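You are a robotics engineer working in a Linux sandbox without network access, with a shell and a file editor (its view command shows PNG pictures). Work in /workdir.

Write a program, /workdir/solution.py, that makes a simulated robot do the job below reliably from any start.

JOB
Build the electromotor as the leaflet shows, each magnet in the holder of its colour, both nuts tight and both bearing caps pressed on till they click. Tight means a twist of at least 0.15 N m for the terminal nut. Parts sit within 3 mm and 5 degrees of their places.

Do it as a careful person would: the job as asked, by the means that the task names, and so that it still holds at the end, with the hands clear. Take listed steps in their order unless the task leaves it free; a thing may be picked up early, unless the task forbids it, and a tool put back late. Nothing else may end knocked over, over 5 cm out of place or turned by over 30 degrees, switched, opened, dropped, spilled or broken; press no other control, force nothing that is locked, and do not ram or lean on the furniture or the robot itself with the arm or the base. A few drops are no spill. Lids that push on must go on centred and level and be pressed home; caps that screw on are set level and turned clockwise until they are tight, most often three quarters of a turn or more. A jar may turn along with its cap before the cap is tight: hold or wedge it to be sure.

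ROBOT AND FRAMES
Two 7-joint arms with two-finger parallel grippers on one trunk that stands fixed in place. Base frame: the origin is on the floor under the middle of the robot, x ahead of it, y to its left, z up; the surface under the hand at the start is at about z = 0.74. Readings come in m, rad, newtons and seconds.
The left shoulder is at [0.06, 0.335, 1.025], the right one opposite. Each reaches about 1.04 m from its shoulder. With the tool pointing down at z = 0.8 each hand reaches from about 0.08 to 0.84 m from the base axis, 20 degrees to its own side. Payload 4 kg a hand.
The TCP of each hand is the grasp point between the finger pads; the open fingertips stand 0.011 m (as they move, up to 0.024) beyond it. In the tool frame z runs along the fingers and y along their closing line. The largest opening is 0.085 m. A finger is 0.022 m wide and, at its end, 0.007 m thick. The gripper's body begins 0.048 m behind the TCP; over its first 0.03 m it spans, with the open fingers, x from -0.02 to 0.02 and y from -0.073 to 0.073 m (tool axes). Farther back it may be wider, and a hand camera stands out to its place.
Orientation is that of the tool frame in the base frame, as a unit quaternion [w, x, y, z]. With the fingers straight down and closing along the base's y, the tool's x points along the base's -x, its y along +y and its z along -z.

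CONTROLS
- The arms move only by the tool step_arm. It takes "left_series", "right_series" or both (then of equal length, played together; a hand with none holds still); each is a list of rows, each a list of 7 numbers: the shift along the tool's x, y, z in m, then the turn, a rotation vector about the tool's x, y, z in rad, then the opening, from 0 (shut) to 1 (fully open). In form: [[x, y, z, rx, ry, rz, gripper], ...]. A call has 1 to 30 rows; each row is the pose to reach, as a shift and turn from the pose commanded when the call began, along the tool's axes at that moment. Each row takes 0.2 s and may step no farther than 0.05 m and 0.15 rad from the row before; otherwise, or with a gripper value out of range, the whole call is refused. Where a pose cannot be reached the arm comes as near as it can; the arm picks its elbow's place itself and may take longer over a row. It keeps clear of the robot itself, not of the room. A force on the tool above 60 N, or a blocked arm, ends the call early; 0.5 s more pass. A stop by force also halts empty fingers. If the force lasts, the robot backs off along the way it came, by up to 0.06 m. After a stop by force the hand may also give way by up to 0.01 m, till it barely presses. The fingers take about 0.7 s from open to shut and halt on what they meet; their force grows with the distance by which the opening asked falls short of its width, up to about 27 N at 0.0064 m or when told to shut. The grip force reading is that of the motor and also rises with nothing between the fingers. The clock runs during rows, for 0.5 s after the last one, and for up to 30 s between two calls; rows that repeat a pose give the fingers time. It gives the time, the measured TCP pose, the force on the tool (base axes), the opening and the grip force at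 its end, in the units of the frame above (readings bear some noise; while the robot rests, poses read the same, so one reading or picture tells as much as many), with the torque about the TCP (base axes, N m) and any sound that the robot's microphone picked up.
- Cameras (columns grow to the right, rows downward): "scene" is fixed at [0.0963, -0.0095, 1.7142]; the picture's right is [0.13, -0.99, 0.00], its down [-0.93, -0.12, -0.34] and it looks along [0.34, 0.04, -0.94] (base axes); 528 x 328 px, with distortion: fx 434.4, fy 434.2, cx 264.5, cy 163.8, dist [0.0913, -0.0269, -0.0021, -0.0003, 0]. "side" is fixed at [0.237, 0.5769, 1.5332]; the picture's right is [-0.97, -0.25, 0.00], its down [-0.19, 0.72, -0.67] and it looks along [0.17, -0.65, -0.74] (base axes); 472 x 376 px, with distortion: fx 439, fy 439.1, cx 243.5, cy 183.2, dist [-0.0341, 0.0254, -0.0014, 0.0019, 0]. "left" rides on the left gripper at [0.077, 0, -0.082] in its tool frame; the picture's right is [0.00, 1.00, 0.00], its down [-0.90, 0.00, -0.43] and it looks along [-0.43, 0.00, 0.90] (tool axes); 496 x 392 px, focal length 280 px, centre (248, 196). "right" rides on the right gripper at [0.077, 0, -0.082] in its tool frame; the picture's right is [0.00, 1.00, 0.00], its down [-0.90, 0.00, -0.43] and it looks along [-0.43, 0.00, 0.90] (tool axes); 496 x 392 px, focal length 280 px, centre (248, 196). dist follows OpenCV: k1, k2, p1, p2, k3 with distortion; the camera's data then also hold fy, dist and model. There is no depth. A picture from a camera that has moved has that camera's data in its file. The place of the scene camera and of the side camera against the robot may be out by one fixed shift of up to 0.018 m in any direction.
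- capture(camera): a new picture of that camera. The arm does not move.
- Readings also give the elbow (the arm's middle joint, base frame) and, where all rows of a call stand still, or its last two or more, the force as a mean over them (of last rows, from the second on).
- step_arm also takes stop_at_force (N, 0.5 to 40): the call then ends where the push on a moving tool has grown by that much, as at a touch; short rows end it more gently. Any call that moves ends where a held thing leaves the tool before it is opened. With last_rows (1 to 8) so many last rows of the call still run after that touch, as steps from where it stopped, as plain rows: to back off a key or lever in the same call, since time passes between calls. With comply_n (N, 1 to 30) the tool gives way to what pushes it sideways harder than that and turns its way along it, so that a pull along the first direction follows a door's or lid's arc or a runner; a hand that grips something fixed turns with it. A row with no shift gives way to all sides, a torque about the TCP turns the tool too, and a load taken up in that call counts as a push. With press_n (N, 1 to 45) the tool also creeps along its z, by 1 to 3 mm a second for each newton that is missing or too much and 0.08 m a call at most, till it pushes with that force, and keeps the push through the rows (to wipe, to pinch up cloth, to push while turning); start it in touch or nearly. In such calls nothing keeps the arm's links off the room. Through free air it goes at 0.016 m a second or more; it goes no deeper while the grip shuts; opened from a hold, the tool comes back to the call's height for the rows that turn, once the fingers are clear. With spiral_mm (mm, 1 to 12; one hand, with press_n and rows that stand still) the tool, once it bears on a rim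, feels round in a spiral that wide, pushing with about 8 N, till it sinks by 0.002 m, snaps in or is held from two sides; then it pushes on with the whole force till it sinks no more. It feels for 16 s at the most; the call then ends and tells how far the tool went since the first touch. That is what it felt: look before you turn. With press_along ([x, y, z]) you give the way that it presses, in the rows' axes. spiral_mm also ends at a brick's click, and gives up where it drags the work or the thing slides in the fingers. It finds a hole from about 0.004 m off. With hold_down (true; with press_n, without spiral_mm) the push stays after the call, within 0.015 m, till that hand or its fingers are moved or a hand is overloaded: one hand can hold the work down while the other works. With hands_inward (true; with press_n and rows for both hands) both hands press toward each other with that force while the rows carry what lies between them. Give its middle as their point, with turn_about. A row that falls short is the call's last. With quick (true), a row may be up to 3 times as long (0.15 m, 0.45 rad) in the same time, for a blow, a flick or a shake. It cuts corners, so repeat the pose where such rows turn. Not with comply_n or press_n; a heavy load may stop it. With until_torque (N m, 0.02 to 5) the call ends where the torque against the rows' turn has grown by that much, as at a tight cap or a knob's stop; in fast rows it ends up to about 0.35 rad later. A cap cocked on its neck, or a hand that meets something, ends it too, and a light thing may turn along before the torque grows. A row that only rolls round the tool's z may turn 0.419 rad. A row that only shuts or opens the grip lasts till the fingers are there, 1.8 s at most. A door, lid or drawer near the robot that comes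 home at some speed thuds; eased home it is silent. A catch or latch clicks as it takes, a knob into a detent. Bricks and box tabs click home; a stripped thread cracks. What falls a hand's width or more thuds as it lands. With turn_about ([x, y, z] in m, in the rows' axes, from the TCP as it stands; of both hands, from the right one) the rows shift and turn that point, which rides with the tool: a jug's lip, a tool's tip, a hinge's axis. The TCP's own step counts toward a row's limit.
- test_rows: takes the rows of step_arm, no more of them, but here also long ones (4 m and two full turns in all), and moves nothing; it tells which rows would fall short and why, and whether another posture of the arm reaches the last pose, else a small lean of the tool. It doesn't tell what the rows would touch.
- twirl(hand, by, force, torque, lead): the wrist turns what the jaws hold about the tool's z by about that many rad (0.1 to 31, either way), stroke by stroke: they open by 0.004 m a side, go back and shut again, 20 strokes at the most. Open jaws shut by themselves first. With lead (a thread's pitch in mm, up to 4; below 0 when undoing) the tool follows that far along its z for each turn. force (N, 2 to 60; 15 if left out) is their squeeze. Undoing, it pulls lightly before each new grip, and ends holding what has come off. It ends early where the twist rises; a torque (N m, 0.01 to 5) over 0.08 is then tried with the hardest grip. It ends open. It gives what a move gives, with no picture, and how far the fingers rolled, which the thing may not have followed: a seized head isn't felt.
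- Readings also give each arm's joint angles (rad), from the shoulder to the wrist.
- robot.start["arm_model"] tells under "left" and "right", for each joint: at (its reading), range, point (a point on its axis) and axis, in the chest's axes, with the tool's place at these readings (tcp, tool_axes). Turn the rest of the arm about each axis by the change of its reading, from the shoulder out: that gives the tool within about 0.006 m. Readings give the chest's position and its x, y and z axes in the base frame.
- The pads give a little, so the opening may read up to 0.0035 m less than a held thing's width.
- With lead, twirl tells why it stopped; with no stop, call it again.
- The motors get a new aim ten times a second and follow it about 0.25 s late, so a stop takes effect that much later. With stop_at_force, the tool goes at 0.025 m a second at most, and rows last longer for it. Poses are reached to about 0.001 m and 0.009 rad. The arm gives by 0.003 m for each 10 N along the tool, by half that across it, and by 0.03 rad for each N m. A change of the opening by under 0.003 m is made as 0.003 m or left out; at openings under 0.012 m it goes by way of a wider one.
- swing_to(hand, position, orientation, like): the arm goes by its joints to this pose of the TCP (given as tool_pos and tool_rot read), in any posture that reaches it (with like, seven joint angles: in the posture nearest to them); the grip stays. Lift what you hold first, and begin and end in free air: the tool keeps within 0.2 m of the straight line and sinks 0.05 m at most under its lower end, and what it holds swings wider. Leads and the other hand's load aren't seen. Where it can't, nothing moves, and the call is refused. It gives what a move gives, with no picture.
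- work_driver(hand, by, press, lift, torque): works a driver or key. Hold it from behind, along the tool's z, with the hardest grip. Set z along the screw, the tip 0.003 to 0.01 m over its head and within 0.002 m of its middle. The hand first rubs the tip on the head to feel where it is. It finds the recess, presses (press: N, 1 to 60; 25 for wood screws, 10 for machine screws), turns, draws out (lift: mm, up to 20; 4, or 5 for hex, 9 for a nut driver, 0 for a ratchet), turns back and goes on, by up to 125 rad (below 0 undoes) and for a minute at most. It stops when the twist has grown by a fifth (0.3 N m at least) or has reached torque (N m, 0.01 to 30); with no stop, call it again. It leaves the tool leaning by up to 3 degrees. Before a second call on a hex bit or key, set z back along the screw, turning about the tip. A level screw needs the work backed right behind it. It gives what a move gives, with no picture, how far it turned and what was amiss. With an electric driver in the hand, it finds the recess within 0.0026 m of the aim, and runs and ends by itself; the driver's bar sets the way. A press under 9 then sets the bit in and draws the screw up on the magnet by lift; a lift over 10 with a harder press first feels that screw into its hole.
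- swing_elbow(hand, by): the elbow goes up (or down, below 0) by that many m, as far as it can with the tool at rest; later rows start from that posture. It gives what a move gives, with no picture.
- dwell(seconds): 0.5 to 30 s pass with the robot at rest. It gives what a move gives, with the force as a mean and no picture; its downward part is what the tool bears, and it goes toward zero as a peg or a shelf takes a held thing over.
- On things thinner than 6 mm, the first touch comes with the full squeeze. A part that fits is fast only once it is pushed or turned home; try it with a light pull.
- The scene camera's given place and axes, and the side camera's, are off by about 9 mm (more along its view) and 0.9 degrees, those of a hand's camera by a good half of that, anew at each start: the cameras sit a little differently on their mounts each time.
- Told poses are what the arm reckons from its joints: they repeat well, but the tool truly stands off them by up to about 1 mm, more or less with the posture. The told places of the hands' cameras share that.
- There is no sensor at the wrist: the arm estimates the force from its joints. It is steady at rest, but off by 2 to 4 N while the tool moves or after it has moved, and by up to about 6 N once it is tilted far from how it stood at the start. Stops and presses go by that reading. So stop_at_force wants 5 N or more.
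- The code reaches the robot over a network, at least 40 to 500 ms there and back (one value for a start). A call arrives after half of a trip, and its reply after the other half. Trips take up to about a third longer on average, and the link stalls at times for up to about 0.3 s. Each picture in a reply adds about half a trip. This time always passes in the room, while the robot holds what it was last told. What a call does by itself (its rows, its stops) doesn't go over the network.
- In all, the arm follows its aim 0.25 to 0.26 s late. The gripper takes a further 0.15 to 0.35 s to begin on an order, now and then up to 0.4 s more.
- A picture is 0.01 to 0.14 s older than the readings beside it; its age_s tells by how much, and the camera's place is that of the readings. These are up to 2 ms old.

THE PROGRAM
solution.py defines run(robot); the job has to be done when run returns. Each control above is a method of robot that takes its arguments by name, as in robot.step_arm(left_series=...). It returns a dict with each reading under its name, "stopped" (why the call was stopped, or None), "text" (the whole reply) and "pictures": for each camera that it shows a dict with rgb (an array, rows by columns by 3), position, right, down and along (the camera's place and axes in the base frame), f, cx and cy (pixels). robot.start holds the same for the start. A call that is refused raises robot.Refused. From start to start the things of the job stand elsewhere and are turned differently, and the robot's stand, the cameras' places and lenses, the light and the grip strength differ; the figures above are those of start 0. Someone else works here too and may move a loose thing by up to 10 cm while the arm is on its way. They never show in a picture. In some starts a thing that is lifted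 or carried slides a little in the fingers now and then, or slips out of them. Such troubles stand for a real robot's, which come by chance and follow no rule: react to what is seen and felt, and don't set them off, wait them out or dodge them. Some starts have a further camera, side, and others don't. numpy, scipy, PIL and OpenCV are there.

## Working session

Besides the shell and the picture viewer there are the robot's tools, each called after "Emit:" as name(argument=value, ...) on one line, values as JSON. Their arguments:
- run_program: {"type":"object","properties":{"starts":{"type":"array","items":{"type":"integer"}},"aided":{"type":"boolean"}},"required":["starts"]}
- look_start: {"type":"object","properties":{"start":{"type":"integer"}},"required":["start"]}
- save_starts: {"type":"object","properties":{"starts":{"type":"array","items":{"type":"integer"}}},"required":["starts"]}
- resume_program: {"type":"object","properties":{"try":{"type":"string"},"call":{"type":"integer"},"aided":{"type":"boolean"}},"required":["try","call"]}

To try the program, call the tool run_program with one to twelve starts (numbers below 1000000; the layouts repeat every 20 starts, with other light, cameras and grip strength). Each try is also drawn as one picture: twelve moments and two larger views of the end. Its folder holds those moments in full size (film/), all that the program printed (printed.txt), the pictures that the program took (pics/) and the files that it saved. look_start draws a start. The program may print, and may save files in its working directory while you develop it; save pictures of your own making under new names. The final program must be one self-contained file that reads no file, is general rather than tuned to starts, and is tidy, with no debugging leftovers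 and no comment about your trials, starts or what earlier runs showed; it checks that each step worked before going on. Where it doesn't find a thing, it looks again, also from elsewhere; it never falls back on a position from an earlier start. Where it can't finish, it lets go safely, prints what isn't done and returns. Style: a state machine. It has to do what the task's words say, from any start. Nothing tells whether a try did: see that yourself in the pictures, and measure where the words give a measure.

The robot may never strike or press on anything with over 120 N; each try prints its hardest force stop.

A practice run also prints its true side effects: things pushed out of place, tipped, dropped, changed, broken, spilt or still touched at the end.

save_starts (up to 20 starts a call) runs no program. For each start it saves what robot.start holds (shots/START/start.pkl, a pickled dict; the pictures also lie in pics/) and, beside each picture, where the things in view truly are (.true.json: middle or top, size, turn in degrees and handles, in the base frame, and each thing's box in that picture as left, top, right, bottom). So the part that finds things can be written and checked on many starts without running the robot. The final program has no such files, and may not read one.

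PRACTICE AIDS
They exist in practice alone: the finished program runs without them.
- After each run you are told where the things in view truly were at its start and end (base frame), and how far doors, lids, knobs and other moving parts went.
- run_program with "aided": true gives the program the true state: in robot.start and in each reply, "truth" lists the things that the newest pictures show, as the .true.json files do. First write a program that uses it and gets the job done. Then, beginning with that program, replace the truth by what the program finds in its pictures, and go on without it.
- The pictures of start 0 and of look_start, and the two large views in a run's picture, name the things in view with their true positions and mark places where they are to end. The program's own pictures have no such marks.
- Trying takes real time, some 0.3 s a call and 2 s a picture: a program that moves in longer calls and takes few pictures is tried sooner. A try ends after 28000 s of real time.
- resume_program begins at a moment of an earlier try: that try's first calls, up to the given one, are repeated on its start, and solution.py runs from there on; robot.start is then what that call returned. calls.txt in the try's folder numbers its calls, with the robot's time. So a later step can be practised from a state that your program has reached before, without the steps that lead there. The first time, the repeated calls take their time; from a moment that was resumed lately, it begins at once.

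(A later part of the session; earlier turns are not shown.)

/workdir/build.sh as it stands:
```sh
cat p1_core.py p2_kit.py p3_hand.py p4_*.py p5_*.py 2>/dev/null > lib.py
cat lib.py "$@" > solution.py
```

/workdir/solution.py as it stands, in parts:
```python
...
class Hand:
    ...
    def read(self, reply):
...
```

```bash
cd /workdir && cat p4_see.py
```

```text
# ---------------------------------------------------------------- finding things

BOARD_GREEN = np.array([92.0, 150.0, 82.0])


@functools.lru_cache(maxsize=4)
def tints_of(picture):
    """Masks of the picture's colours, balanced on the green of the board."""
    r, g, b = np.moveaxis(picture.smooth + 8, 2, 0)
    board = picture.smooth[(g > 1.2 * r) & (g > 1.2 * b)]
    gains = BOARD_GREEN / np.median(board, 0) if len(board) > 2000 else 1.0
    r, g, b = np.moveaxis(picture.smooth * gains + 8, 2, 0)
    u, v = np.log(r / g), np.log(g / b)
    tints = {"green": (v - u > 0.52) & (u < -0.17) & (v > 0.15),
             "blue": (u + v < -0.25) & (v < 0.05),
             "red": (u > 0.48) & (v < 0.5 * u)}
    rest = ~(tints["green"] | tints["blue"] | tints["red"])
    tints["gold"] = rest & (v > 0.42) & (u + v > 0.5)
    tints["black"] = rest & ~tints["gold"] & (np.where(u + v < 0.25, 135, 75) > g)
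    tints["white"] = rest & (u + v < 0.22) & (g > 95)
    tints["wood"] = rest & ~(tints["gold"] | tints["black"] | tints["white"])
    tints["woodlike"] = rest & (u + v > 0.25) & (u + v < 1.15) & (r > 50)
    tints["dark"] = rest & (g < 75)
    return tints


def grown(mask, pixels=1):
    return cv2.dilate(mask.astype(np.uint8), np.ones((2 * pixels + 1,) * 2, np.uint8)) > 0


def tinted(picture, shape):
    """Mask of a shape's colours, with their blurred rim."""
    tints = tints_of(picture)
    return grown(np.any([tints[tint] for tint in shape.tints], 0)) & ~tints["green"]


def traces(picture, shape, base, known):
    """Masks of what has a shape's colours and is none of the known things, and of where it might hide."""
    known = [*known, *((fitting, base) for fitting in FITTINGS)]
    alike = [thing for thing in known if thing[0].tints & shape.tints]
    plate, plate_face, board_face = (silhouette(picture, [(flat, base)]) for flat in (PLATE, PLATE_FACE, BOARD_FACE))
    wooden, shady = grown(plate | ~board_face, 2), grown(plate & ~plate_face | ~board_face, 3)
    coloured, tints = tinted(picture, shape), tints_of(picture)
    core = np.any([tints[tint] for tint in shape.tints], 0) & ~(wooden & tints["woodlike"] | shady & tints["dark"])
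    sure = grown(core) & coloured & ~grown(silhouette(picture, [*alike, *picture.fingers]), 2)
    return sure, ~sure & (coloured | silhouette(picture, [*known, *picture.fingers]))


def blobs(mask, least=25):
    """The connected patches of a mask with their holes filled, each as an array of pixels."""
    mask = cv2.morphologyEx(mask.astype(np.uint8), cv2.MORPH_CLOSE, np.ones((3, 3), np.uint8))
    count, labels, stats, _ = cv2.connectedComponentsWithStats(mask)
    return [np.argwhere(binary_fill_holes(labels[y:y + h, x:x + w] == k))[:, ::-1] + (x, y)
            for k, (x, y, w, h, area) in enumerate(stats) if k and area >= least]


def on_level(picture, pixels, z):
    """Where the rays through these pixels meet the height z."""
    flat = (np.asarray(pixels) - picture.centre) / picture.f
    rays = np.concatenate([flat, np.ones_like(flat[..., :1])], -1) @ picture.camera[:3, :3].T
    return picture.camera[:3, 3] + rays * (z - picture.camera[2, 3]) / np.minimum(rays[..., 2:], -1e-3)


def silhouette(picture, things, corner=(0, 0), size=None):
    """Mask of where shapes at their places show, in the whole picture or in a window of it."""
    mask = np.zeros((picture.size if size is None else size)[::-1], np.uint8)
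    for shape, place in things:
        seen = inv(picture.camera) @ place
        for corners in shape.corners:
            points = carry(seen, corners)
            if points[:, 2].max() > 0.01:
                pixels = np.clip(picture.project(points) - corner, -2000, 2000)
                cv2.fillConvexPoly(mask, cv2.convexHull(np.rint(16 * pixels).astype(np.int32)), 1, shift=4)
    return mask > 0


def sight_of(picture, shape, place, others=()):
    """Arguments of a Sight for a shape at a place in the base frame."""
    back = inv(picture.camera)
    return picture, shape, back @ place, [(s, back @ T) for s, T in [*picture.fingers, *others]]


def refine(pictures, shape, place, spread, others=(), reaches=(4, 3, 2, 1.5), slide=0, axes=None):
    """A shape's place fitted to pictures, and the share of its edges that they confirm.

    `spread` is how far the place may be off: x, y, z in mm, then three turns in degrees. They
    count from the shape's middle, along the axes of the pose `axes` (of the base frame if None).
    """
    pivot = np.eye(4) if axes is None else axes.copy()
    pivot[:3, 3] = carry(place, shape.middle)
    rest = inv(pivot) @ place

    def scene(v):
        return [sight_of(picture, shape, pivot @ pose(*v) @ rest, others) for picture in pictures]

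    v = fit(scene, np.multiply(spread, [MM] * 3 + [DEG] * 3), reaches, slide)
    return pivot @ pose(*v) @ rest, float(np.mean([Sight(*term).support() for term in scene(v)]))


class Imprint:
    """The edges that a picture shows on a held part, pinned onto its shape so that they can be found again."""

    def __init__(self, picture, shape, place, others):
        slopes = picture.slopes()
        slopes = np.take_along_axis(slopes, np.linalg.norm(slopes, axis=3).argmax(2)[..., None, None], 2)[:, :, 0]
        ridges = cv2.Canny(*np.moveaxis(10 * slopes, 2, 0).astype(np.int16), 45, 60, L2gradient=True)
        rows, columns = np.nonzero((ridges > 0) & grown(silhouette(picture, [(shape, place)])))
        normals = slopes[rows, columns] / np.linalg.norm(slopes[rows, columns], axis=1, keepdims=True)
        pixels = np.c_[columns, rows].astype(float)
        pixels += normals * picture.edges_near(pixels, normals, 1)[0][:, None]
        camera = inv(place) @ picture.camera
        eye, far = camera[:3, 3], carry(camera, np.c_[(pixels - picture.centre) / picture.f, np.ones(len(pixels))])
        reach = shape.meets(eye, far, 0)
        reach = np.where(reach < 1, reach, shape.meets(eye, far, 0.6 * MM))
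        points, keep = eye + reach[:, None] * (far - eye), reach < 1
        for other, other_place in others:
            between = inv(other_place) @ place
            keep &= ~other.hides(carry(between, eye), carry(between, points), 1.5 * MM)
        self.points, self.middle = points[keep], shape.middle
        self.tangents = np.c_[-normals[:, 1], normals[:, 0], np.zeros(len(normals))][keep] @ camera[:3, :3].T
        self.heading = np.rint(np.arctan2(normals[keep, 1], normals[keep, 0]) / math.pi * 8).astype(int) % 8

    def outline(self, eye):
        return np.arange(len(self.points))

    def find(self, picture, held):
        """The part's pose in the hand's frame, and its support; it may have slid and swung between the pads."""
        angles = np.arange(8) * math.pi / 8
        across = np.linalg.norm(picture.slopes() @ np.array([np.cos(angles), np.sin(angles)]), axis=2)
        worth = np.sqrt(np.minimum(across, 20))
        few = slice(None, None, len(self.points) // 250 + 1)
        sight = inv(picture.camera) @ picture.hand
        pivot = pose(*carry(held, self.middle))
        shifts = np.array([(a + b, 0, a - b) for a in np.arange(-14, 14.1, 0.25) for b in np.arange(-9, 9.1, 1.5)]) * MM
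        guesses = []
        for swing in np.arange(-30, 31, 2) * DEG:
            swung = pivot @ pose(ry=swing) @ inv(pivot) @ held
            pixels = picture.project(carry(sight, carry(swung, self.points[few]) + shifts[:, None]))
            columns, rows = np.moveaxis(np.clip(np.rint(pixels), 0, picture.size - 1).astype(int), 2, 0)
            scores = worth[rows, columns, self.heading[few]].mean(1)
            guesses.append((scores.max(), pose(*shifts[scores.argmax()]) @ swung))
        guesses = [held] + [guess for _, guess in sorted(guesses, key=lambda guess: -guess[0])[:3]]
        fits = [refine([picture], self, picture.hand @ guess, (3, 0.5, 3, 1, 3, 1), (), (2, 1.5, 1.5), axes=picture.hand)
                for guess in guesses]
        place, support = max(fits, key=lambda found: found[1] + 0.03 * (found is fits[0]))
        return inv(picture.hand) @ place, support


def find_base(picture, board_z):
    """The motor base, known by its red and blue holders; None if it doesn't show."""
    rim = board_z + 38 * MM
    tints = tints_of(picture)
    reds, blues = ([on_level(picture, blob.mean(0), rim) for blob in blobs(tints[colour])]
                   for colour in ("red", "blue"))
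    best, best_support = None, 0.5
    for red in reds:
        for blue in blues:
            across = blue - red
            if abs(np.linalg.norm(across) / MM - 2 * HOLDER_X) > 14:
                continue
            for turn in (0, -8, 8):
                guess = pose(*(red + blue) / 2, rz=math.atan2(across[1], across[0]) + turn * DEG)
                guess = guess @ at(0, -HOLDER_Y, -38)
                guess, _ = refine([picture], BASE, guess, (10, 10, 10, 0, 0, 5), reaches=(8, 6, 4), slide=10)
                place, support = refine([picture], BASE, guess, (5, 5, 5, 0, 0, 3))
                if support > best_support:
                    best, best_support = place, support
    return best


def floor_under(base, point):
    """The height of the plate, the board or the table, whichever lies under a point."""
    x, y, _ = carry(inv(base), point) / MM
    level = -BOARD_THICKNESS
    if abs(x - BOARD_MIDDLE[0]) < BOARD_SIZE[0] / 2 and abs(y - BOARD_MIDDLE[1]) < BOARD_SIZE[1] / 2:
        level = PLATE_TOP if abs(x) < PLATE_SIZE[0] / 2 and abs(y) < PLATE_SIZE[1] / 2 else 0
    return carry(base, np.array([x, y, level]) * MM)[2]


class Part:
    """A part as it was seen; `score` tells how well the pictures bear it out, from 0 to 1."""

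    def __init__(self, kind, place, score):
        self.kind, self.place, self.score = kind, place, score
        self.middle = carry(place, kind.shape.middle)
        self.upright = tilt_of(place) < 6 * DEG
        self.solid = kind.shape, place


def match_blob(picture, blob, kind, floor, others):
    """The part of a kind, lying at the height `floor`, that best explains a blob; or None."""
    shape, centre = kind.shape, blob.mean(0)
    corner = blob.min(0) - 12
    size = blob.max(0) + 12 - corner
    target = np.zeros(size[::-1], bool)
    target[tuple((blob - corner).T[::-1])] = True
    reach = picture.f * shape.radius / np.linalg.norm(on_level(picture, centre, floor) - picture.camera[:3, 3])
    if not 0.5 < np.linalg.norm(blob - centre, axis=1).max() / reach < 2.2:
        return None

    def overlap(place):
        mask = silhouette(picture, [(shape, place)], corner, size)
        return (mask & target).sum() / (mask | target).sum(), mask

    guesses = []
    for rest, lying in enumerate(kind.rests):
        height = floor + carry(lying, shape.middle)[2]
        spot = on_level(picture, centre, height)
        for yaw in range(0, 360 if rest else kind.twin, 15):
            place = pose(*spot[:2], floor, rz=yaw * DEG) @ lying
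            mask = overlap(place)[1]
            if mask.any():
                place = pose(*spot - on_level(picture, np.argwhere(mask).mean(0)[::-1] + corner, height)) @ place
                guesses.append((overlap(place)[0], rest, place))
    guesses.sort(key=lambda guess: -guess[0])
    upright = [guess for guess in guesses[4:] if guess[1] == 0][:2]
    best = None
    for share, rest, place in guesses[:4] + upright:
        if share > 0.4:
            place, support = refine([picture], shape, place, (3, 3, 0, 0, 0, 8), others, (3, 2, 1.5), int(reach / 8))
            score = support * overlap(place)[0] * (0.85 if rest else 1)
            if score > (best.score if best else 0.3):
                best = Part(kind, place, score)
    return best


def patches(picture, kind, base, known):
    """Blobs in a kind's colours on or beside the board, each with the point on the floor behind it."""
    for blob in blobs(traces(picture, kind.shape, base, known)[0], 60):
        spot = on_level(picture, blob.mean(0), base[2, 3] + 10 * MM)
        x, y, _ = carry(inv(base), spot) / MM
        if picture.inside(blob, 1).all() and abs(x) < LEAFLET_X + 30 and abs(y) < 450:
            yield blob, np.r_[spot[:2], floor_under(base, spot)]


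def find_parts(picture, kinds, base, known):
    """The parts that show whole and lie on the level, apart from the known things."""
    found = []
    for kind in kinds:
        for blob, spot in patches(picture, kind, base, known):
            part = match_blob(picture, blob, kind, spot[2], [(BASE, base), *known])
            if part:
                found.append((part.score * len(blob), part, blob))
    parts = []
    for _, part, blob in sorted(found, key=first, reverse=True):
        if silhouette(picture, [other.solid for other in parts])[blob[:, 1], blob[:, 0]].mean() < 0.3:
            parts.append(part)
    return parts


def find_clues(picture, kind, base, known):
    """Spots that may belong to a part of this kind however it lies, each with a weight of up to 1."""
    for blob, spot in patches(picture, kind, base, known):
        scale = np.linalg.norm(spot - picture.camera[:3, 3]) / picture.f
        if scale * np.linalg.norm(blob - blob.mean(0), axis=1).max() < 1.6 * kind.shape.radius:
            yield min(len(blob) * (scale / MM) ** 2 / 300, 1), on_level(picture, blob.mean(0), spot[2] + 12 * MM)


def follow(picture, part, known):
    """A part fitted anew where it was last seen; None if it is no longer there."""
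    place, support = refine([picture], *part.solid, (3, 3, 0, 0, 0, 6), known, slide=4)
    area = silhouette(picture, [(part.kind.shape, place)]) & ~silhouette(picture, picture.fingers)
    if support > 0.45 and tinted(picture, part.kind.shape)[area].mean() > 0.7:
        return Part(part.kind, place, 0.9 * support * (1 if part.upright else 0.85))
    return None


class Outline:
    """The patch that a part makes in a picture, near a spot; places of the part can be rated by it."""

    def __init__(self, picture, shape, spot, base, known):
        seen = carry(inv(picture.camera), spot)
        centre, reach = picture.project(seen), picture.f * (shape.radius + 4 * MM) / np.linalg.norm(seen)
        sure, maybe = traces(picture, shape, base, known)
        pieces, patch = blobs(sure), np.zeros_like(sure)
        if pieces:
            centre = max(pieces, key=lambda blob: np.exp(-((blob - centre) ** 2).sum(1) / reach ** 2).sum()).mean(0)
        for blob in pieces:
            if np.median(np.linalg.norm(blob - centre, axis=1)) < 1.2 * reach:
                patch[blob[:, 1], blob[:, 0]] = True
        self.centre = np.argwhere(patch).mean(0)[::-1] if patch.any() else centre
        self.picture, self.shape, self.size = picture, shape, np.full(2, int(3.4 * reach))
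        self.corner = np.rint(self.centre - self.size / 2)
        self.patch, self.clear = (
            cv2.warpAffine(mask.astype(np.uint8), np.c_[np.eye(2), -self.corner], self.size.tolist()) > 0
            for mask in (patch & ~grown(~(patch | maybe)), ~(patch | sure | maybe)))

    def overlap(self, place):
        mask = silhouette(self.picture, [(self.shape, place)], self.corner, self.size)
        hit, spilt, whole = (np.count_nonzero(m) for m in (mask & self.patch, mask & self.clear, mask))
        return hit / (np.count_nonzero(self.patch) + spilt + 0.1 * (whole - hit - spilt) + 1)


def solve(pictures, kind, spot, base, known):
    """A part that lies near a spot in any way at all, from pictures that show it from several sides."""
    shape, chance = kind.shape, np.random.default_rng(0)
    outlines = [Outline(picture, shape, spot, base, known) for picture in pictures]
    eyes = [picture.camera[:3, 3] for picture in pictures]
    rays = [on_level(outline.picture, outline.centre, spot[2]) - eye for outline, eye in zip(outlines, eyes)]
    across = [np.eye(3) - np.outer(ray, ray) / (ray @ ray) for ray in rays]
    middle = np.linalg.solve(sum(across), sum(matrix @ eye for matrix, eye in zip(across, eyes)))
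    pivot = pose(*shape.cloud.mean(0))

    def rated(place):
        return np.mean([outline.overlap(place) for outline in outlines]), place

    def climbed(best, step, tries):
        for _ in range(tries):
            nudge = chance.normal(0, step, 6) * chance.integers(0, 2, 6) * ([MM] * 3 + [3 * DEG] * 3)
            best = max(best, rated(best[1] @ pivot @ pose(*nudge) @ inv(pivot)), key=first)
        return best

    crowd = [rated(pose(*chance.normal(middle, shape.radius / 8), *turn) @ inv(pivot))
             for turn in Rotation.random(1200, chance).as_rotvec()]
    for keep, step, tries in (50, 5, 30), (16, 3, 50), (3, 1.5, 60):
        crowd = [climbed(best, step, tries) for best in sorted(crowd, key=first, reverse=True)[:keep]]
    flips = [pivot @ pose(0, 0, 0, *turn) @ inv(pivot) for turn in math.pi * np.eye(4, 3)]
    guesses = [climbed(rated(place @ flip), 1.5, 40)[1] for _, place in crowd for flip in flips]
    solids, fits = [(BASE, base), *known], []
    for guess in guesses + [levelled(guess, shape) for guess in guesses]:
        place, support = refine(pictures, shape, guess, (3, 3, 3, 8, 8, 8), solids, (5, 4, 3, 2, 1.5))
        shown = sum(len(Sight(*sight_of(picture, shape, place, solids)).points) for picture in pictures)
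        sunk = -clearance(shape, place, [(BOARD, base), (BASE, base)], -1.5) - 1.5
        score = support * math.sqrt(rated(place)[0]) / (1 + sunk / 4)
        fits.append((score * math.sqrt(support * shown), score, place))
    _, score, place = max(fits, key=first)
    return Part(kind, settled(pictures, kind, place), score)


def levelled(place, shape):
    """A shape's place, turned about its middle till its steepest axis stands upright."""
    steepest = max([*place[:3, :3].T, *-place[:3, :3].T], key=lambda axis: axis[2])
    return righting(steepest, carry(place, shape.middle)) @ place


def settled(pictures, kind, place):
    """Of the poses that give a part the same outline, the one to work with."""
    if kind in (NUT, ARMATURE):
        axis = np.array([0, kind is ARMATURE, kind is NUT])
        spun = [place @ pose(0, 0, 0, *axis * angle * DEG) for angle in range(360)]
        place = max(spun, key=lambda T: T[2, 2] - abs(T[2, 0]))
    if kind in (RED_MAGNET, BLUE_MAGNET):
        def paleness(picture, T):
            seen = inv(picture.camera) @ T
            letter = LETTER * [np.sign(inv(seen)[0, 3]), 1, 1]
            return picture.colours(picture.project(carry(seen, letter)))[:, 1].mean()

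        place = max(place, place @ at(z=40) @ pose(rx=math.pi), key=lambda T: sum(paleness(p, T) for p in pictures))
    level = levelled(place, kind.shape)
    return level if np.linalg.norm(unpack(inv(level) @ place)[3:]) < (2 if kind is ARMATURE else 5) * DEG else place


def mount_from_base(pictures, base):
    """The camera's pose on the hand and the base's place, from views of the base from several sides."""
    first = pictures[0]
    mount = inv(first.hand) @ first.camera
    base = refine(pictures[1:2], BASE, base, (5, 5, 5, 0, 0, 3), reaches=(8, 6, 4, 3, 2), slide=10)[0]

    def scene(v):
        for picture in pictures:
            picture.camera = picture.hand @ mount @ pose(*v[:6])
        fingers = inv(mount @ pose(*v[:6])) @ pose(0, 0, 0, *v[12:])
        return [*(sight_of(picture, BASE, base @ pose(*v[6:12])) for picture in pictures),
                *((first, finger, fingers) for finger, _ in first.fingers)]

    v = fit(scene, [0.003] * 3 + [0.01] * 3 + [0.003] * 5 + [0.02] + [0.003] * 3, (6, 5, 4, 3, 2, 1.5))
    return mount @ pose(*v[:6]), base @ pose(*v[6:12])
```

```bash
cd /workdir && sed -n 1,330p p5_job.py
```

```text
# ---------------------------------------------------------------- the job

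TABLE_Z = 0.74
HOVER, HEADROOM = 88.0, 12.0
LOOKOUTS = (25, 270, 220, 180), (10, 60, 190, 180), (-20, 130, 200, 90), (-60, 250, 260, 230)
PITCH, NUT_RISE, STROKE = 0.8, 5.6, 200.0
MOST_TRIES, MOST_SEARCHES, MOST_TWISTS, MOST_STATES = 12, 6, 6, 400


class Job:
    """The state machine: each state is a method that returns the next one."""

    def __init__(self, robot):
        self.robot, self.sounds = robot, []
        self.hands = Hand(robot, "left", self.sounds), Hand(robot, "right", self.sounds)
        self.hand = self.hands[0]
        self.base = None
        self.todo, self.done = list(STEPS), []
        self.loose, self.layout, self.stands, self.blanks = [], [], [], []
        self.part = self.hold = self.width = self.seat = self.held = self.imprint = None
        self.pictures = []
        self.tries = self.searches = self.twists = self.turns = self.mishaps = 0

    def run(self):
        state = self.locate
        for _ in range(MOST_STATES):
            try:
                state = state()
            except (Trouble, self.robot.Refused) as trouble:
                print("trouble:", trouble)
                self.tries += 1
                state = self.recover
            if state is None or self.tries > MOST_TRIES:
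                break
        self.finish()

    # ------------------------------------------------------------ what is known

    @property
    def kind(self):
        return self.todo[0][0]

    def fitted(self):
        return [(kind.shape, self.base @ seat) for kind, seat in self.done]

    def others(self):
        """The stands, and all parts but the one that is being fetched."""
        return [*self.fitted(), *self.stands, *(part.solid for part in self.loose if part is not self.part)]

    def obstacles(self):
        return [(BASE, self.base), (PLATE, self.base), (LEAFLET, self.base), *self.others()]

    def note_parts(self, picture):
        """Brings the list of loose parts up to date with a picture; returns those that it shows."""
        kinds = [kind for kind in KINDS if any(kind is step[0] for step in self.todo)]
        seen = find_parts(picture, kinds, self.base, self.fitted())
        hidden, unseen = silhouette(picture, picture.fingers), []
        for old in self.loose:
            rivals = [new for new in seen if apart(old.middle, new.middle) < 15]
            pixels = picture.project(carry(inv(picture.camera) @ old.place, old.kind.shape.cloud))
            if picture.inside(pixels).all() and hidden[tuple(pixels.astype(int).T[::-1])].mean() < 0.1:
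                again = follow(picture, old, [(BASE, self.base), *self.fitted()])
                if again and all(again.score > rival.score for rival in rivals):
                    seen = [new for new in seen if new not in rivals] + [again]
            elif not rivals:
                unseen.append(old)
        self.loose = seen + unseen
        return seen

    def looked_in_vain(self, point):
        return any(apart(point, blank) < 20 for blank in self.blanks)

    def on_offer(self):
        """The loose parts of the kind that the step needs."""
        return [part for part in self.loose if part.kind is self.kind and not self.looked_in_vain(part.middle)]

    def one_is_missing(self):
        return len(self.on_offer()) < sum(kind is self.kind for kind, _ in self.todo)

    def as_laid_out(self, part):
        return not self.tries and part.upright and any(apart(part.middle, middle) < 8 for middle in self.layout)

    def off_seat(self, place):
        """How far a part is from the step's seat: sideways and upward in mm, and its turn in degrees."""
        off = inv(self.base @ self.todo[0][1]) @ place
        yaw = 0 if self.kind is NUT else abs(wrap(yaw_of(off), self.kind.twin * DEG))
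        return math.hypot(*off[:2, 3]) / MM, off[2, 3] / MM, max(tilt_of(off), yaw) / DEG

    def height(self):
        """How far the held part stands above its seat, in mm."""
        return self.off_seat(self.hand.pose @ self.held)[1]

    def clicked(self):
        return any("snap" in sound or "click" in sound for sound in self.sounds)

    def is_fast(self):
        """Whether the held part is already joined to the motor, so that it must not be lifted."""
        sideways, height, _ = self.off_seat(self.hand.pose @ self.held)
        return sideways < 4 and height < NUT_RISE + 2 and (self.kind is NUT or self.kind is CAP and self.clicked())

    # ------------------------------------------------------------ moving about

    def lookout(self, hand, x, y, z, yaw):
        return self.base @ at(x, hand.sign * y, z, hand.sign * yaw)

    def raised(self, T):
        """A pose of the hand, lifted till it and its load clear everything, leaning or upright."""
        things = [*hand_at(T, self.hand.opening), *hand_at(straight(T), self.hand.opening)]
        if self.held is not None:
            things += [(self.kind.shape, U @ self.held) for U in (T, straight(T))]
        standing = [(BRUSH.shape, self.base), *self.fitted(), *(part.solid for part in self.loose)]
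        top = heights(standing).max() + HEADROOM * (1 + math.sin(tilt_of(T))) * MM
        return pose(z=max(0, top - heights(things).min())) @ T

    def pass_through(self, *stages):
        for stage in stages:
            if not self.hand.near(stage, 3, 1.5):
                self.hand.travel(stage)

    def rise(self):
        """Straight up to where nothing is in the way, and then upright."""
        over = self.raised(self.hand.pose)
        self.pass_through(over, straight(over) if tilt_of(over) > 10 * DEG else over)

    def fly(self, *goals):
        """Up, across, and gently down through the goals."""
        self.rise()
        over = self.raised(goals[0])
        self.pass_through(straight(over) if tilt_of(over) > 10 * DEG else over, over)
        if not self.hand.near(goals[-1], 4, 2):
            self.hand.feel_to(*goals)

    def view(self, goal):
        """A picture from this pose, with the fingers out of the way."""
        self.rise()
        self.hand.asked = FULL_OPENING
        self.fly(goal)
        return self.hand.look()

    def look_round(self, spot):
        """Pictures of a spot from three sides, with the wrist in mid range at the last."""
        x, y, z = carry(inv(self.base), spot) / MM
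        over = self.base @ at(min(x, LEAFLET_X - 50), y, z + 80 + 0.7 * self.kind.shape.radius / MM)
        middle = (self.hand.bearing(over) - yaw_of(over)) / DEG + 180
        side = 1 if self.hand.turn_to(over @ at(yaw=middle)) < 0 else -1
        return [self.view(self.raised(over @ at(yaw=middle + turn))) for turn in (115 * side, -115 * side, 0)]

    def park(self):
        self.rise()
        self.hand.asked = FULL_OPENING
        self.fly(self.lookout(self.hand, *LOOKOUTS[0]))

    def use(self, hand):
        """Works on with this hand; the other one waits at its first lookout."""
        if hand is not self.hand:
            self.park()
            self.hand = hand

    def let_go(self):
        hand = self.hand
        if hand.holds_something():
            hand.grip(min(hand.opening + 8, FULL_OPENING))
        self.held = None

    # ------------------------------------------------------------ states: getting ready

    def locate(self):
        """Finds the base in the first pictures, or from other places over the table."""
        for spot in [None, *itertools.product((450, 330), (130, 330))]:
            for hand in self.hands:
                if spot:
                    hand.travel(at(spot[0], hand.sign * spot[1], 1080, 90 * hand.sign))
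                picture = hand.look()
                if not spot:
                    hand.mount = mount_from_fingers(picture)
                    picture.camera = picture.hand @ hand.mount
                if self.base is None:
                    self.base = find_base(picture, TABLE_Z + BOARD_THICKNESS * MM)
            if self.base is not None:
                return self.calibrate
        print("the motor base is nowhere to be seen")
        return None

    def calibrate(self):
        """Learns how each camera sits on its hand, and looks over both halves of the board."""
        for hand in self.hands:
            goal = self.lookout(hand, *LOOKOUTS[0])
            hand.travel(pose(z=max(0, hand.pose[2, 3] - goal[2, 3])) @ goal)
        for hand in self.hands[::-1]:
            self.hand = hand
            pictures = [self.view(self.lookout(hand, 0, 0, height, yaw) @ at(77 - 0.36 * (height + 57)))
                        for yaw, height in ((180, 190), (180, 105), (90, 105), (90, 190))]
            hand.mount, self.base = mount_from_base(pictures, self.base)
            self.note_parts(self.view(self.lookout(hand, *LOOKOUTS[0])))
        upright = [part for part in self.loose if part.upright]
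        self.layout = [part.middle for part in upright]
        self.stands = [(part.kind.stand, part.place) for part in upright if part.kind.stand]
        return self.choose

    # ------------------------------------------------------------ states: fetching a part

    def choose(self):
        """Picks the part for the next step that lies nearest to the base, and a hand for it."""
        if not self.todo:
            return self.inspect
        self.part, self.pictures = None, []
        if self.one_is_missing() and self.searches < MOST_SEARCHES:
            return self.search
        if not self.on_offer():
            print("no " + self.kind.name + " is to be found")
            return None
        self.part = min(self.on_offer(), key=lambda part: apart(part.middle, self.base[:3, 3]))
        across = carry(inv(self.base), self.part.middle)[1] / MM
        if abs(across) > 40:
            self.use(self.hands[0 if across > 0 else 1])
        return self.approach if self.as_laid_out(self.part) else self.examine

    def search(self):
        """Looks over the board from one place after another, till the missing part or a trace of it shows."""
        self.searches += 1
        x, y, _ = carry(inv(self.base), self.hand.pose[:3, 3]) / MM
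        views = [(self.hand, np.clip(x, -20, 25), self.hand.sign * y, 200, 180)]
        views += [(hand, *view) for hand in sorted(self.hands, key=lambda h: h is not self.hand) for view in LOOKOUTS]
        clues, weight, spot = [], 0, None
        for hand, *view in views:
            self.use(hand)
            picture = self.view(self.lookout(hand, *view))
            self.note_parts(picture)
            if not self.one_is_missing():
                return self.choose
            clues += [clue for clue in find_clues(picture, self.kind, self.base, self.others())
                      if not self.looked_in_vain(clue[1])]
            weight, spot = max(((sum(w for w, p in clues if apart(p, point) < 25), point) for _, point in clues),
                               key=first, default=(0, None))
            if weight > 1.5:
                break
        if weight:
            self.loose.append(Part(self.kind, pose(*spot - self.kind.shape.middle), 0))
        return self.choose

    def plan_hold(self):
        """Chooses the hold from above and the way round that leave most room, here and at the seat."""
        hand, kind, obstacles = self.hand, self.kind, self.obstacles()

        def room(T, opening):
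            return room_for(T, opening, obstacles, 5) - hand.strain(T) ** 2 - 20 * (hand.strain(T) > 0.94)

        options = []
        for rank, (tips, width) in enumerate(kind.holds):
            for turn in range(0, 360, min(kind.twin, 180)):
                hold = tips @ at(0, 0, tip_depth(width), turn)
                seats = [self.todo[0][1] @ at(yaw=yaw) for yaw in range(0, 360, kind.twin)]
                there, seat = max(((room(self.base @ seat @ hold, width + 7), seat) for seat in seats), key=first)
                for slack in 16, 8:
                    here = room(self.part.place @ hold, width + slack)
                    if min(here, there) > -0.5:
                        options.append((here + there + slack / 8 - rank / 2, hold, width, seat, width + slack))
        if options:
            _, self.hold, self.width, self.seat, hand.asked = max(options, key=first)
        return bool(options)

    def plan_pinch(self):
        """Chooses the grip that has room, is in reach, and lets the part be put down nearest to upright."""
        hand, obstacles = self.hand, self.obstacles()
        ground = [(BOARD, self.base), (TABLE, self.base), (PLATE, self.base)]
        options = []
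        for merit, hold, width in pinches(self.part):
            T = self.part.place @ hold
            if hand.strain(T) < 0.92 and room_for(T, width, ground, 1) > 0.8:
                room = 3.0
                for distance in 0, 8, 18, 32:
                    if room > -1:
                        room = room_for(backed_off(T, distance), width + SLACK, [self.part.solid, *obstacles], room)
                if room > -1:
                    options.append((merit + room - 15 * (room < 0.5) - hand.strain(T) ** 2, hold, width))
        out_of_reach = []
        for _, hold, width in sorted(options, key=first, reverse=True):
            if len(out_of_reach) < 30 and not any(np.allclose(hold[:3, :3], turn) for turn in out_of_reach):
                if hand.reaches(self.part.place @ hold):
                    self.hold, self.width, self.seat, hand.asked = hold, width, None, width + SLACK
                    return True
                out_of_reach.append(hold[:3, :3])
        return False

    def approach(self):
        """Hovers over a part that stood as it was laid out, and sees that it still does."""
        hand = self.hand
        for _ in range(3):
            self.rise()
            if not self.plan_hold():
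                break
            goal = self.part.place @ self.hold
            goal[2, 3] = self.base[2, 3] + (HOVER + tip_depth(self.width)) * MM
            if self.pictures and hand.near(goal, 8, 20):
                return self.grasp
            self.fly(goal)
            self.pictures = [hand.look()]
            there = [part for part in self.note_parts(self.pictures[0])
                     if part.kind is self.kind and apart(part.middle, self.part.middle) < 12]
            if not there:
                self.loose = [part for part in self.loose if part is not self.part]
                return self.choose
            self.part = there[0]
            if not self.as_laid_out(self.part):
                break
        return self.examine

    def examine(self):
        """Learns just how a part lies that was moved or has fallen, and how it can be taken."""
        spot = self.part.middle
        self.pictures = self.look_round(spot)
        self.note_parts(self.pictures[-1])
        self.loose = [part for part in self.loose if apart(part.middle, spot) > 15]
        part = solve(self.pictures, self.kind, spot, self.base, self.others())
        if part.score < 0.45:
            self.blanks.append(spot)
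            return self.choose
        self.part = part
        self.loose = [part, *(other for other in self.loose if apart(other.middle, part.middle) > 12)]
        if part.upright and self.plan_hold() or self.plan_pinch():
            return self.grasp
        raise Trouble("the fingers can't get at the " + self.kind.name)

    def grasp(self):
        """Lowers the open fingers round the part, looks once more, and shuts them."""
        hand, shape, place = self.hand, self.kind.shape, self.part.place
        around = [(BASE, self.base), *self.others()]
        self.fly(backed_off(place @ self.hold, 25), place @ self.hold)
```

```bash
cd /workdir && sed -n 331,600p p5_job.py; cat x3.py an.py lg.sh mkres.py
```

```text
        self.pictures.append(hand.look())
        place, _ = refine(self.pictures, shape, place, (2, 2, 2, 0, 0, 3), around, (6, 4, 3, 2, 1.5))
        if Sight(*sight_of(self.pictures[-1], shape, place, around)).support() < 0.35:
            raise Trouble("the " + self.kind.name + " is not between the fingers")
        if self.kind is NUT and self.part.upright:
            place = place @ pose(rz=yaw_of(self.part.place) - yaw_of(place))
        if not hand.near(place @ self.hold, 1.5, 1.5):
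            hand.feel_to(place @ self.hold)
        hand.grip(0)
        if abs(hand.opening - self.width) > 3:
            raise Trouble("the fingers did not get hold of the " + self.kind.name)
        picture = hand.look()
        place, _ = refine([picture], shape, place, (1, 1, 0, 0, 0, 2), around)
        self.held = inv(picture.hand) @ place
        self.imprint = Imprint(picture, shape, place, around)
        self.loose.remove(self.part)
        self.blanks, self.searches, self.mishaps = [], 0, 0
        if self.seat is None:
            return self.set_down
        sideways, height, turn = self.off_seat(place)
        if sideways < 3 and height < self.kind.lead and turn < 8:
            yaw = yaw_of(inv(self.base @ self.seat) @ place)
            self.seat = self.seat @ pose(rz=yaw - wrap(yaw, self.kind.twin * DEG))
            return self.insert
        return self.align

    def check_grip(self):
        if self.hand.opening < self.width - 4:
            raise Trouble("the " + self.kind.name + " slipped out")

    def find_in_hand(self, picture):
        """Follows the held part if it has slid; tells whether it can be made out at all."""
        held, support = self.imprint.find(picture, self.held)
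        before, now = (picture.project(carry(inv(self.hand.mount) @ T, self.kind.shape.cloud)) for T in (self.held, held))
        if support > 0.5 and np.linalg.norm(now - before, axis=1).max() > 1.5:
            self.held = held
        return support > 0.5

    def free_place(self):
        """Where on its half of the board the hand can put the part down, upright if it can."""
        hand, shape, hold, obstacles = self.hand, self.kind.shape, inv(self.held), self.obstacles()
        for _, side in ways_down(self.kind, hold, self.width):
            options = []
            for x, y, yaw in itertools.product(range(-70, 91, 32), range(130, 251, 30), range(0, 360, 30)):
                place = self.lookout(hand, x, y, 0, yaw) @ side
                T = place @ hold
                space = clearance(shape, place, obstacles, 30)
                if space > 6 and hand.strain(T) < 0.8:
                    room = room_for(T, self.width + SLACK, obstacles, 10)
                    sideways = abs(math.sin(yaw_of(T) - hand.bearing(T)))
                    options.append((space / 5 + room / 2 - 20 * (room < 3) + 3 * sideways - hand.strain(T) ** 2, place))
            for _, place in sorted(options, key=first, reverse=True)[:8]:
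                if hand.reaches(place @ hold):
                    return place
        return self.part.place

    def set_down(self):
        """Puts the held part down on a free spot, to be taken anew."""
        hand = self.hand
        self.seat = None
        self.rise()
        self.check_grip()
        self.find_in_hand(hand.look())
        place = self.free_place()
        self.fly(at(z=12) @ place @ inv(self.held))
        self.check_grip()
        self.find_in_hand(hand.look())
        goal = place @ inv(self.held)
        hand.move(at(z=6) @ goal, at(z=-0.5) @ goal, pace=3, stop_at_force=7)
        self.let_go()
        self.loose.append(Part(self.kind, place, 0.5))
        self.tries += 1
        return self.choose

    # ------------------------------------------------------------ states: fitting it

    def find_base_again(self, picture, part_place):
        others = [(self.kind.shape, part_place), *self.fitted()]
        base, support = refine([picture], BASE, self.base, (2, 2, 2, 0, 0, 1), others)
        if support < 0.5:
            base, support = refine([picture], BASE, self.base, (8, 8, 2, 0, 0, 4), others, (6, 4, 3, 2, 1.5), slide=20)
        if support < 0.5:
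            raise Trouble("can't make out the base")
        self.base = base

    def measure(self):
        """Sees where the part sits in the fingers and where the base is; returns the hand's pose for the seat."""
        self.check_grip()
        picture = self.hand.look()
        if not self.find_in_hand(picture):
            raise Trouble("can't make out the " + self.kind.name + " in the fingers")
        self.find_base_again(picture, picture.hand @ self.held)
        return self.base @ self.seat @ inv(self.held)

    def align(self):
        """Brings the part over its seat and measures both, as it may have slid in the fingers."""
        hand, over = self.hand, at(z=self.kind.lead + 10)
        self.sounds.clear()
        self.fly(over @ self.base @ self.seat @ inv(self.held))
        for _ in range(4):
            goal = over @ self.measure()
            if hand.near(goal, 3, 2):
                return self.insert
            hand.feel_to(goal)
        raise Trouble("can't line the " + self.kind.name + " up with its seat")

    def insert(self):
        """Lowers the part till it bears, and pushes it home; if it sticks, feels round for the way in."""
        hand, kind = self.hand, self.kind
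        goal = self.base @ self.seat @ inv(self.held)
        home = 2 + NUT_RISE * (kind is NUT) + 1.5 * (kind is CAP)
        hand.move(at(z=min(self.height(), kind.lead + 3)) @ goal, at(z=-3) @ goal, pace=3, stop_at_force=6)
        self.check_grip()
        hand.press(kind.push)
        if self.height() > home:
            self.measure()
            sideways, height, turn = self.off_seat(hand.pose @ self.held)
            if height > home and sideways < 2.5 and turn < 4:
                hand.press(kind.push + 4, spiral_mm=2)
        self.check_grip()
        if self.height() > home:
            raise Trouble("the " + kind.name + " does not go into its seat")
        self.turns, self.twists = min(self.height() + 2, NUT_RISE) / PITCH + 0.5, 0
        return {NUT: self.screw, CAP: self.click}.get(kind, self.release)

    def over_stud(self, yaw):
        """The hand's pose for turning the nut from straight above."""
        return self.base @ self.todo[0][1] @ at(0, 0, self.height() - self.held[2, 3] / MM, yaw)

    def screw(self):
        """Runs the nut down stroke by stroke, with a grip so light that it slips where the nut sticks."""
        hand, loose, light = self.hand, self.width + 5, self.width - 4.5
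        middle = 180 + (hand.bearing(hand.pose) - yaw_of(self.base)) / DEG

        def past_middle():
            return wrap((yaw_of(hand.pose) - yaw_of(self.base)) / DEG - middle, 360)

        def roll(by, lead):
            rows = max(math.ceil(abs(by) / 23), 1)
            return [at(0, 0, lead * by / 360 * k / rows, by * k / rows) for k in range(1, rows + 1)]

        while self.turns > 0:
            if not hand.near(self.over_stud(middle + past_middle()), 2, 2):
                hand.grip(loose + 2)
                hand.feel_to(self.over_stud(middle + past_middle()))
            if hand.asked > self.width or past_middle() < 0:
                rows = roll(STROKE / 2 - past_middle(), 0)
                hand.play([at(), *rows, rows[-1]], [loose] * (len(rows) + 1) + [light])
            if abs(hand.opening - self.width) > 3:
                raise Trouble("the nut is not on its stud")
            start = past_middle()
            hand.play(roll(-STROKE / 2 - start, PITCH), until_torque=0.5)
            self.turns -= max(start - past_middle(), 30) / 360
        return self.tighten

    def tighten(self):
        """Twists the nut to well above the torque that counts as tight."""
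        hand = self.hand
        hand.grip(self.width + 5)
        hand.travel(self.over_stud(200), pace=10)
        torque = 0.25 if self.twists < 2 else 0.19
        reply = hand.read(self.robot.twirl(hand=hand.side, by=0.8, lead=PITCH, torque=torque, force=25))
        hand.asked = hand.opening
        if "rose to the torque" in str(reply["stopped"]):
            return self.release
        self.twists, self.turns = self.twists + 1, 0.8
        if self.twists < MOST_TWISTS:
            return self.screw
        raise Trouble("the nut does not get tight")

    def click(self):
        """Presses the cap on till it clicks."""
        for force in 22, 30, 40:
            self.check_grip()
            self.hand.press(force)
            if self.clicked():
                self.hand.press(4, rows=5)
                return self.release
        raise Trouble("the cap does not click")

    def release(self):
        """Lets go, rises, and sees that the part sits in its place; in doubt, from three sides."""
        hand, shape = self.hand, self.kind.shape

        def sits(pictures, spread):
            seat = self.base @ self.seat
            place, support = refine(pictures, shape, seat, spread, [(BASE, self.base), *self.fitted()])
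            sideways, height, turn = self.off_seat(place)
            return support > 0.45 and math.hypot(sideways, height) < 2.8 and turn < 4.5

        hand.grip(max(self.width + 7, min(hand.opening, FULL_OPENING)))
        self.held = None
        hand.shift(z=45)
        picture = hand.look()
        self.find_base_again(picture, self.base @ self.seat)
        if not sits([picture], (0, 0, 3, 2, 2, 2)):
            if not sits(self.look_round(carry(self.base @ self.seat, shape.middle)), (2, 2, 2, 2, 2, 2)):
                raise Trouble("the " + self.kind.name + " does not sit in its place")
        self.done.append(self.todo.pop(0))
        self.sounds.clear()
        self.tries = 0
        return self.choose

    # ------------------------------------------------------------ states: trouble, and the end

    def carrying(self):
        self.hand.grip(self.hand.asked)
        return self.held is not None and self.hand.holds_something() and not self.is_fast()

    def recover(self):
        """Tries once more with a part that is still held, then puts it down; else starts the step anew."""
        if self.base is None:
            return self.locate
        if not self.layout:
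            return self.calibrate
        if self.carrying():
            self.mishaps += 1
            return self.align if self.seat is not None and self.mishaps < 3 else self.set_down
        self.let_go()
        self.rise()
        return self.choose

    def inspect(self):
        return None

    def finish(self):
        """Puts down what is held, clears the hand away, and tells what is left to do."""
        try:
            if self.base is not None:
                if self.carrying():
                    self.set_down()
                self.let_go()
                self.park()
        except (Trouble, self.robot.Refused) as trouble:
            print("trouble:", trouble)
        for kind, _ in self.todo:
            print("not done:", kind.name)


def run(robot):
    Job(robot).run()

RNG = None; DROPS = []
def hook(job, name):
    global RNG
    if name != 'align': return None
    hand = job.hand
    if RNG is None: RNG = np.random.default_rng(int(abs(job.base[1, 3]) * 1e6) % 1000)
    on_base = RNG.random() < 0.45
    here = carry(inv(job.base), hand.pose[:3, 3]) / MM
    x, y = (RNG.uniform(-40, 40), RNG.uniform(-60, 60)) if on_base else (0.6 * here[0], 0.85 * here[1])
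    goal = job.base @ at(x, y, 50, 180 + RNG.uniform(-40, 40)) @ pose(rx=RNG.uniform(-.4, .4), ry=RNG.uniform(-.3, .5))
    low = min(carry(goal @ job.held, job.kind.shape.cloud)[:, 2].min(), goal[2, 3] - 0.03)
    goal[2, 3] += job.base[2, 3] + CRUISE * MM - low
    job.fly(goal); hand.grip(FULL_OPENING); job.held = None
    hand.travel(job.base @ at(x, y, 220, 180)); hand.look()
    word = {'red magnet': 'red mag', 'blue magnet': 'blue mag'}.get(job.kind.name, job.kind.name)
    ts = [t for t in job.robot.last['truth'] if word in t['name']]
    ts = [t for t in ts if not any(np.linalg.norm(np.array(t['centre'][:2]) - p[:2]) < 0.008 for p in [q.middle for q in job.loose if q.kind is job.kind] + [d[1] for d in DROPS if d[0] == job.kind.name])]
    if ts:
        t = min(ts, key=lambda t: np.linalg.norm(np.array(t['centre'][:2]) - goal[:2, 3])); c = np.array(t['centre'])
        DROPS.append((job.kind.name, c, len(SHOTS), t))
        for yaw in (70, 180, 290):
            job.fly(pose(c[0], c[1], job.base[2, 3] + 0.1, rz=yaw * DEG)); hand.look()
        print(job.kind.name, 'base' if on_base else 'board', (carry(inv(job.base), c) / MM).round(), t['tilt'])
        pickle.dump(DROPS, open('drops.pkl', 'wb'))
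    job.todo.pop(0); job.pictures = []; job.tries = 0
    return job.choose
HOOK = hook
_approach = Job.approach
def approach(self):
    if self.part.rest or self.tries > 1:
        self.todo.pop(0); self.tries = 0
        return self.choose
    return _approach(self)
Job.approach = approach
# per-run summary of disturbances and margins
import sys,glob,re,numpy as np
NOM={'bearing post':[(-80,170),(-80,235)],'bearing cap':[(-10,170),(-10,235)],'blue magnet':[(70,165)],'red magnet':[(70,240)],'brush holder':[(-32,-150),(-32,-205)],'terminal nut':[(-90,-265),(-25,-265)],'armature':[(90,-198)]}
num=lambda s:np.array([float(x) for x in re.findall(r'-?\d+\.?\d*(?:e-?\d+)?',s)])
for run in sorted(sum([glob.glob('runs/'+a+'*') for a in sys.argv[1:]],[])):
    notes=[];last='';kind='';slid=[];placed=[];spir=0;tr=[]
    for l in open(run+'/log.txt'):
        m=re.match(r'(\w+) call (\d+) t=\S+ (.*?) ?(left|right) (\[.*\])',l)
        if m:
            kind=m[3]
            if m[1]=='align' and last=='grasp':
                d=min(np.linalg.norm(num(m[5])[:2]-q) for q in NOM[kind])
                if d>10: notes.append(f'{kind} taken {d:.0f} mm off @{m[2]}')
            last=m[1]; call=m[2]
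        if l.startswith('slid'): notes.append(f'{kind} {l.strip()[:50]} @{call}')
        if l.startswith('trouble'): notes.append(f'{l.strip()[9:]} @{call}')
        if 'spiral_mm' in l and 'press' in l: notes.append(f'spiral {kind} @{call}')
        if l.startswith('placed'): placed.append(num(l))
        if 'thud' in l or 'crack' in l: notes.append(l.strip()[:60])
    P=np.array(placed).reshape(-1,7)
    print(run[5:],len(P),'placed; max z %.1f tilt %.1f minsup %.2f'%(abs(P[:,2]).max(initial=0),abs(P[:,3:5]).max(initial=0),P[:,6].min(initial=1)),'|','; '.join(notes)[:600])
# sh lg.sh run from-regex lines
awk -v p="$2" '$0~p{f=1} f' runs/$1/log.txt | sed 's/the force on the tool changed by as much as was asked.*/touch/; s/the commanded pose.*//' | cut -c1-${4:-190} | head -${3:-50}
# python3 mkres.py run call [extra.py]: solution.py that resumes the job's state at that call
import sys,pickle,os
S=pickle.load(open(f'runs/{sys.argv[1]}/states.pkl','rb')); name,snap=S[int(sys.argv[2])]
extra=' '.join(sys.argv[3:])
os.system(f'sh build.sh devrun.py {extra}')
open('solution.py','a').write(f'\nRESUME = {pickle.dumps((name,snap))!r}\n'); print('resumes in',name)
```

```bash
cd /workdir && sh build.sh devrun.py && python3 -c "import ast;ast.parse(open('solution.py').read())" && cat ed.py
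```

```text
def sub(f,a,b):
    s=open(f).read(); assert s.count(a)==1,(f,a,s.count(a)); open(f,'w').write(s.replace(a,b))
def between(f,a,b,new):
    s=open(f).read(); i=s.index(a); j=s.index(b,i); open(f,'w').write(s[:i]+new+s[j:])
P1,P2,P3,P4,P5='p1_core.py','p2_kit.py','p3_hand.py','p4_see.py','p5_job.py'
```

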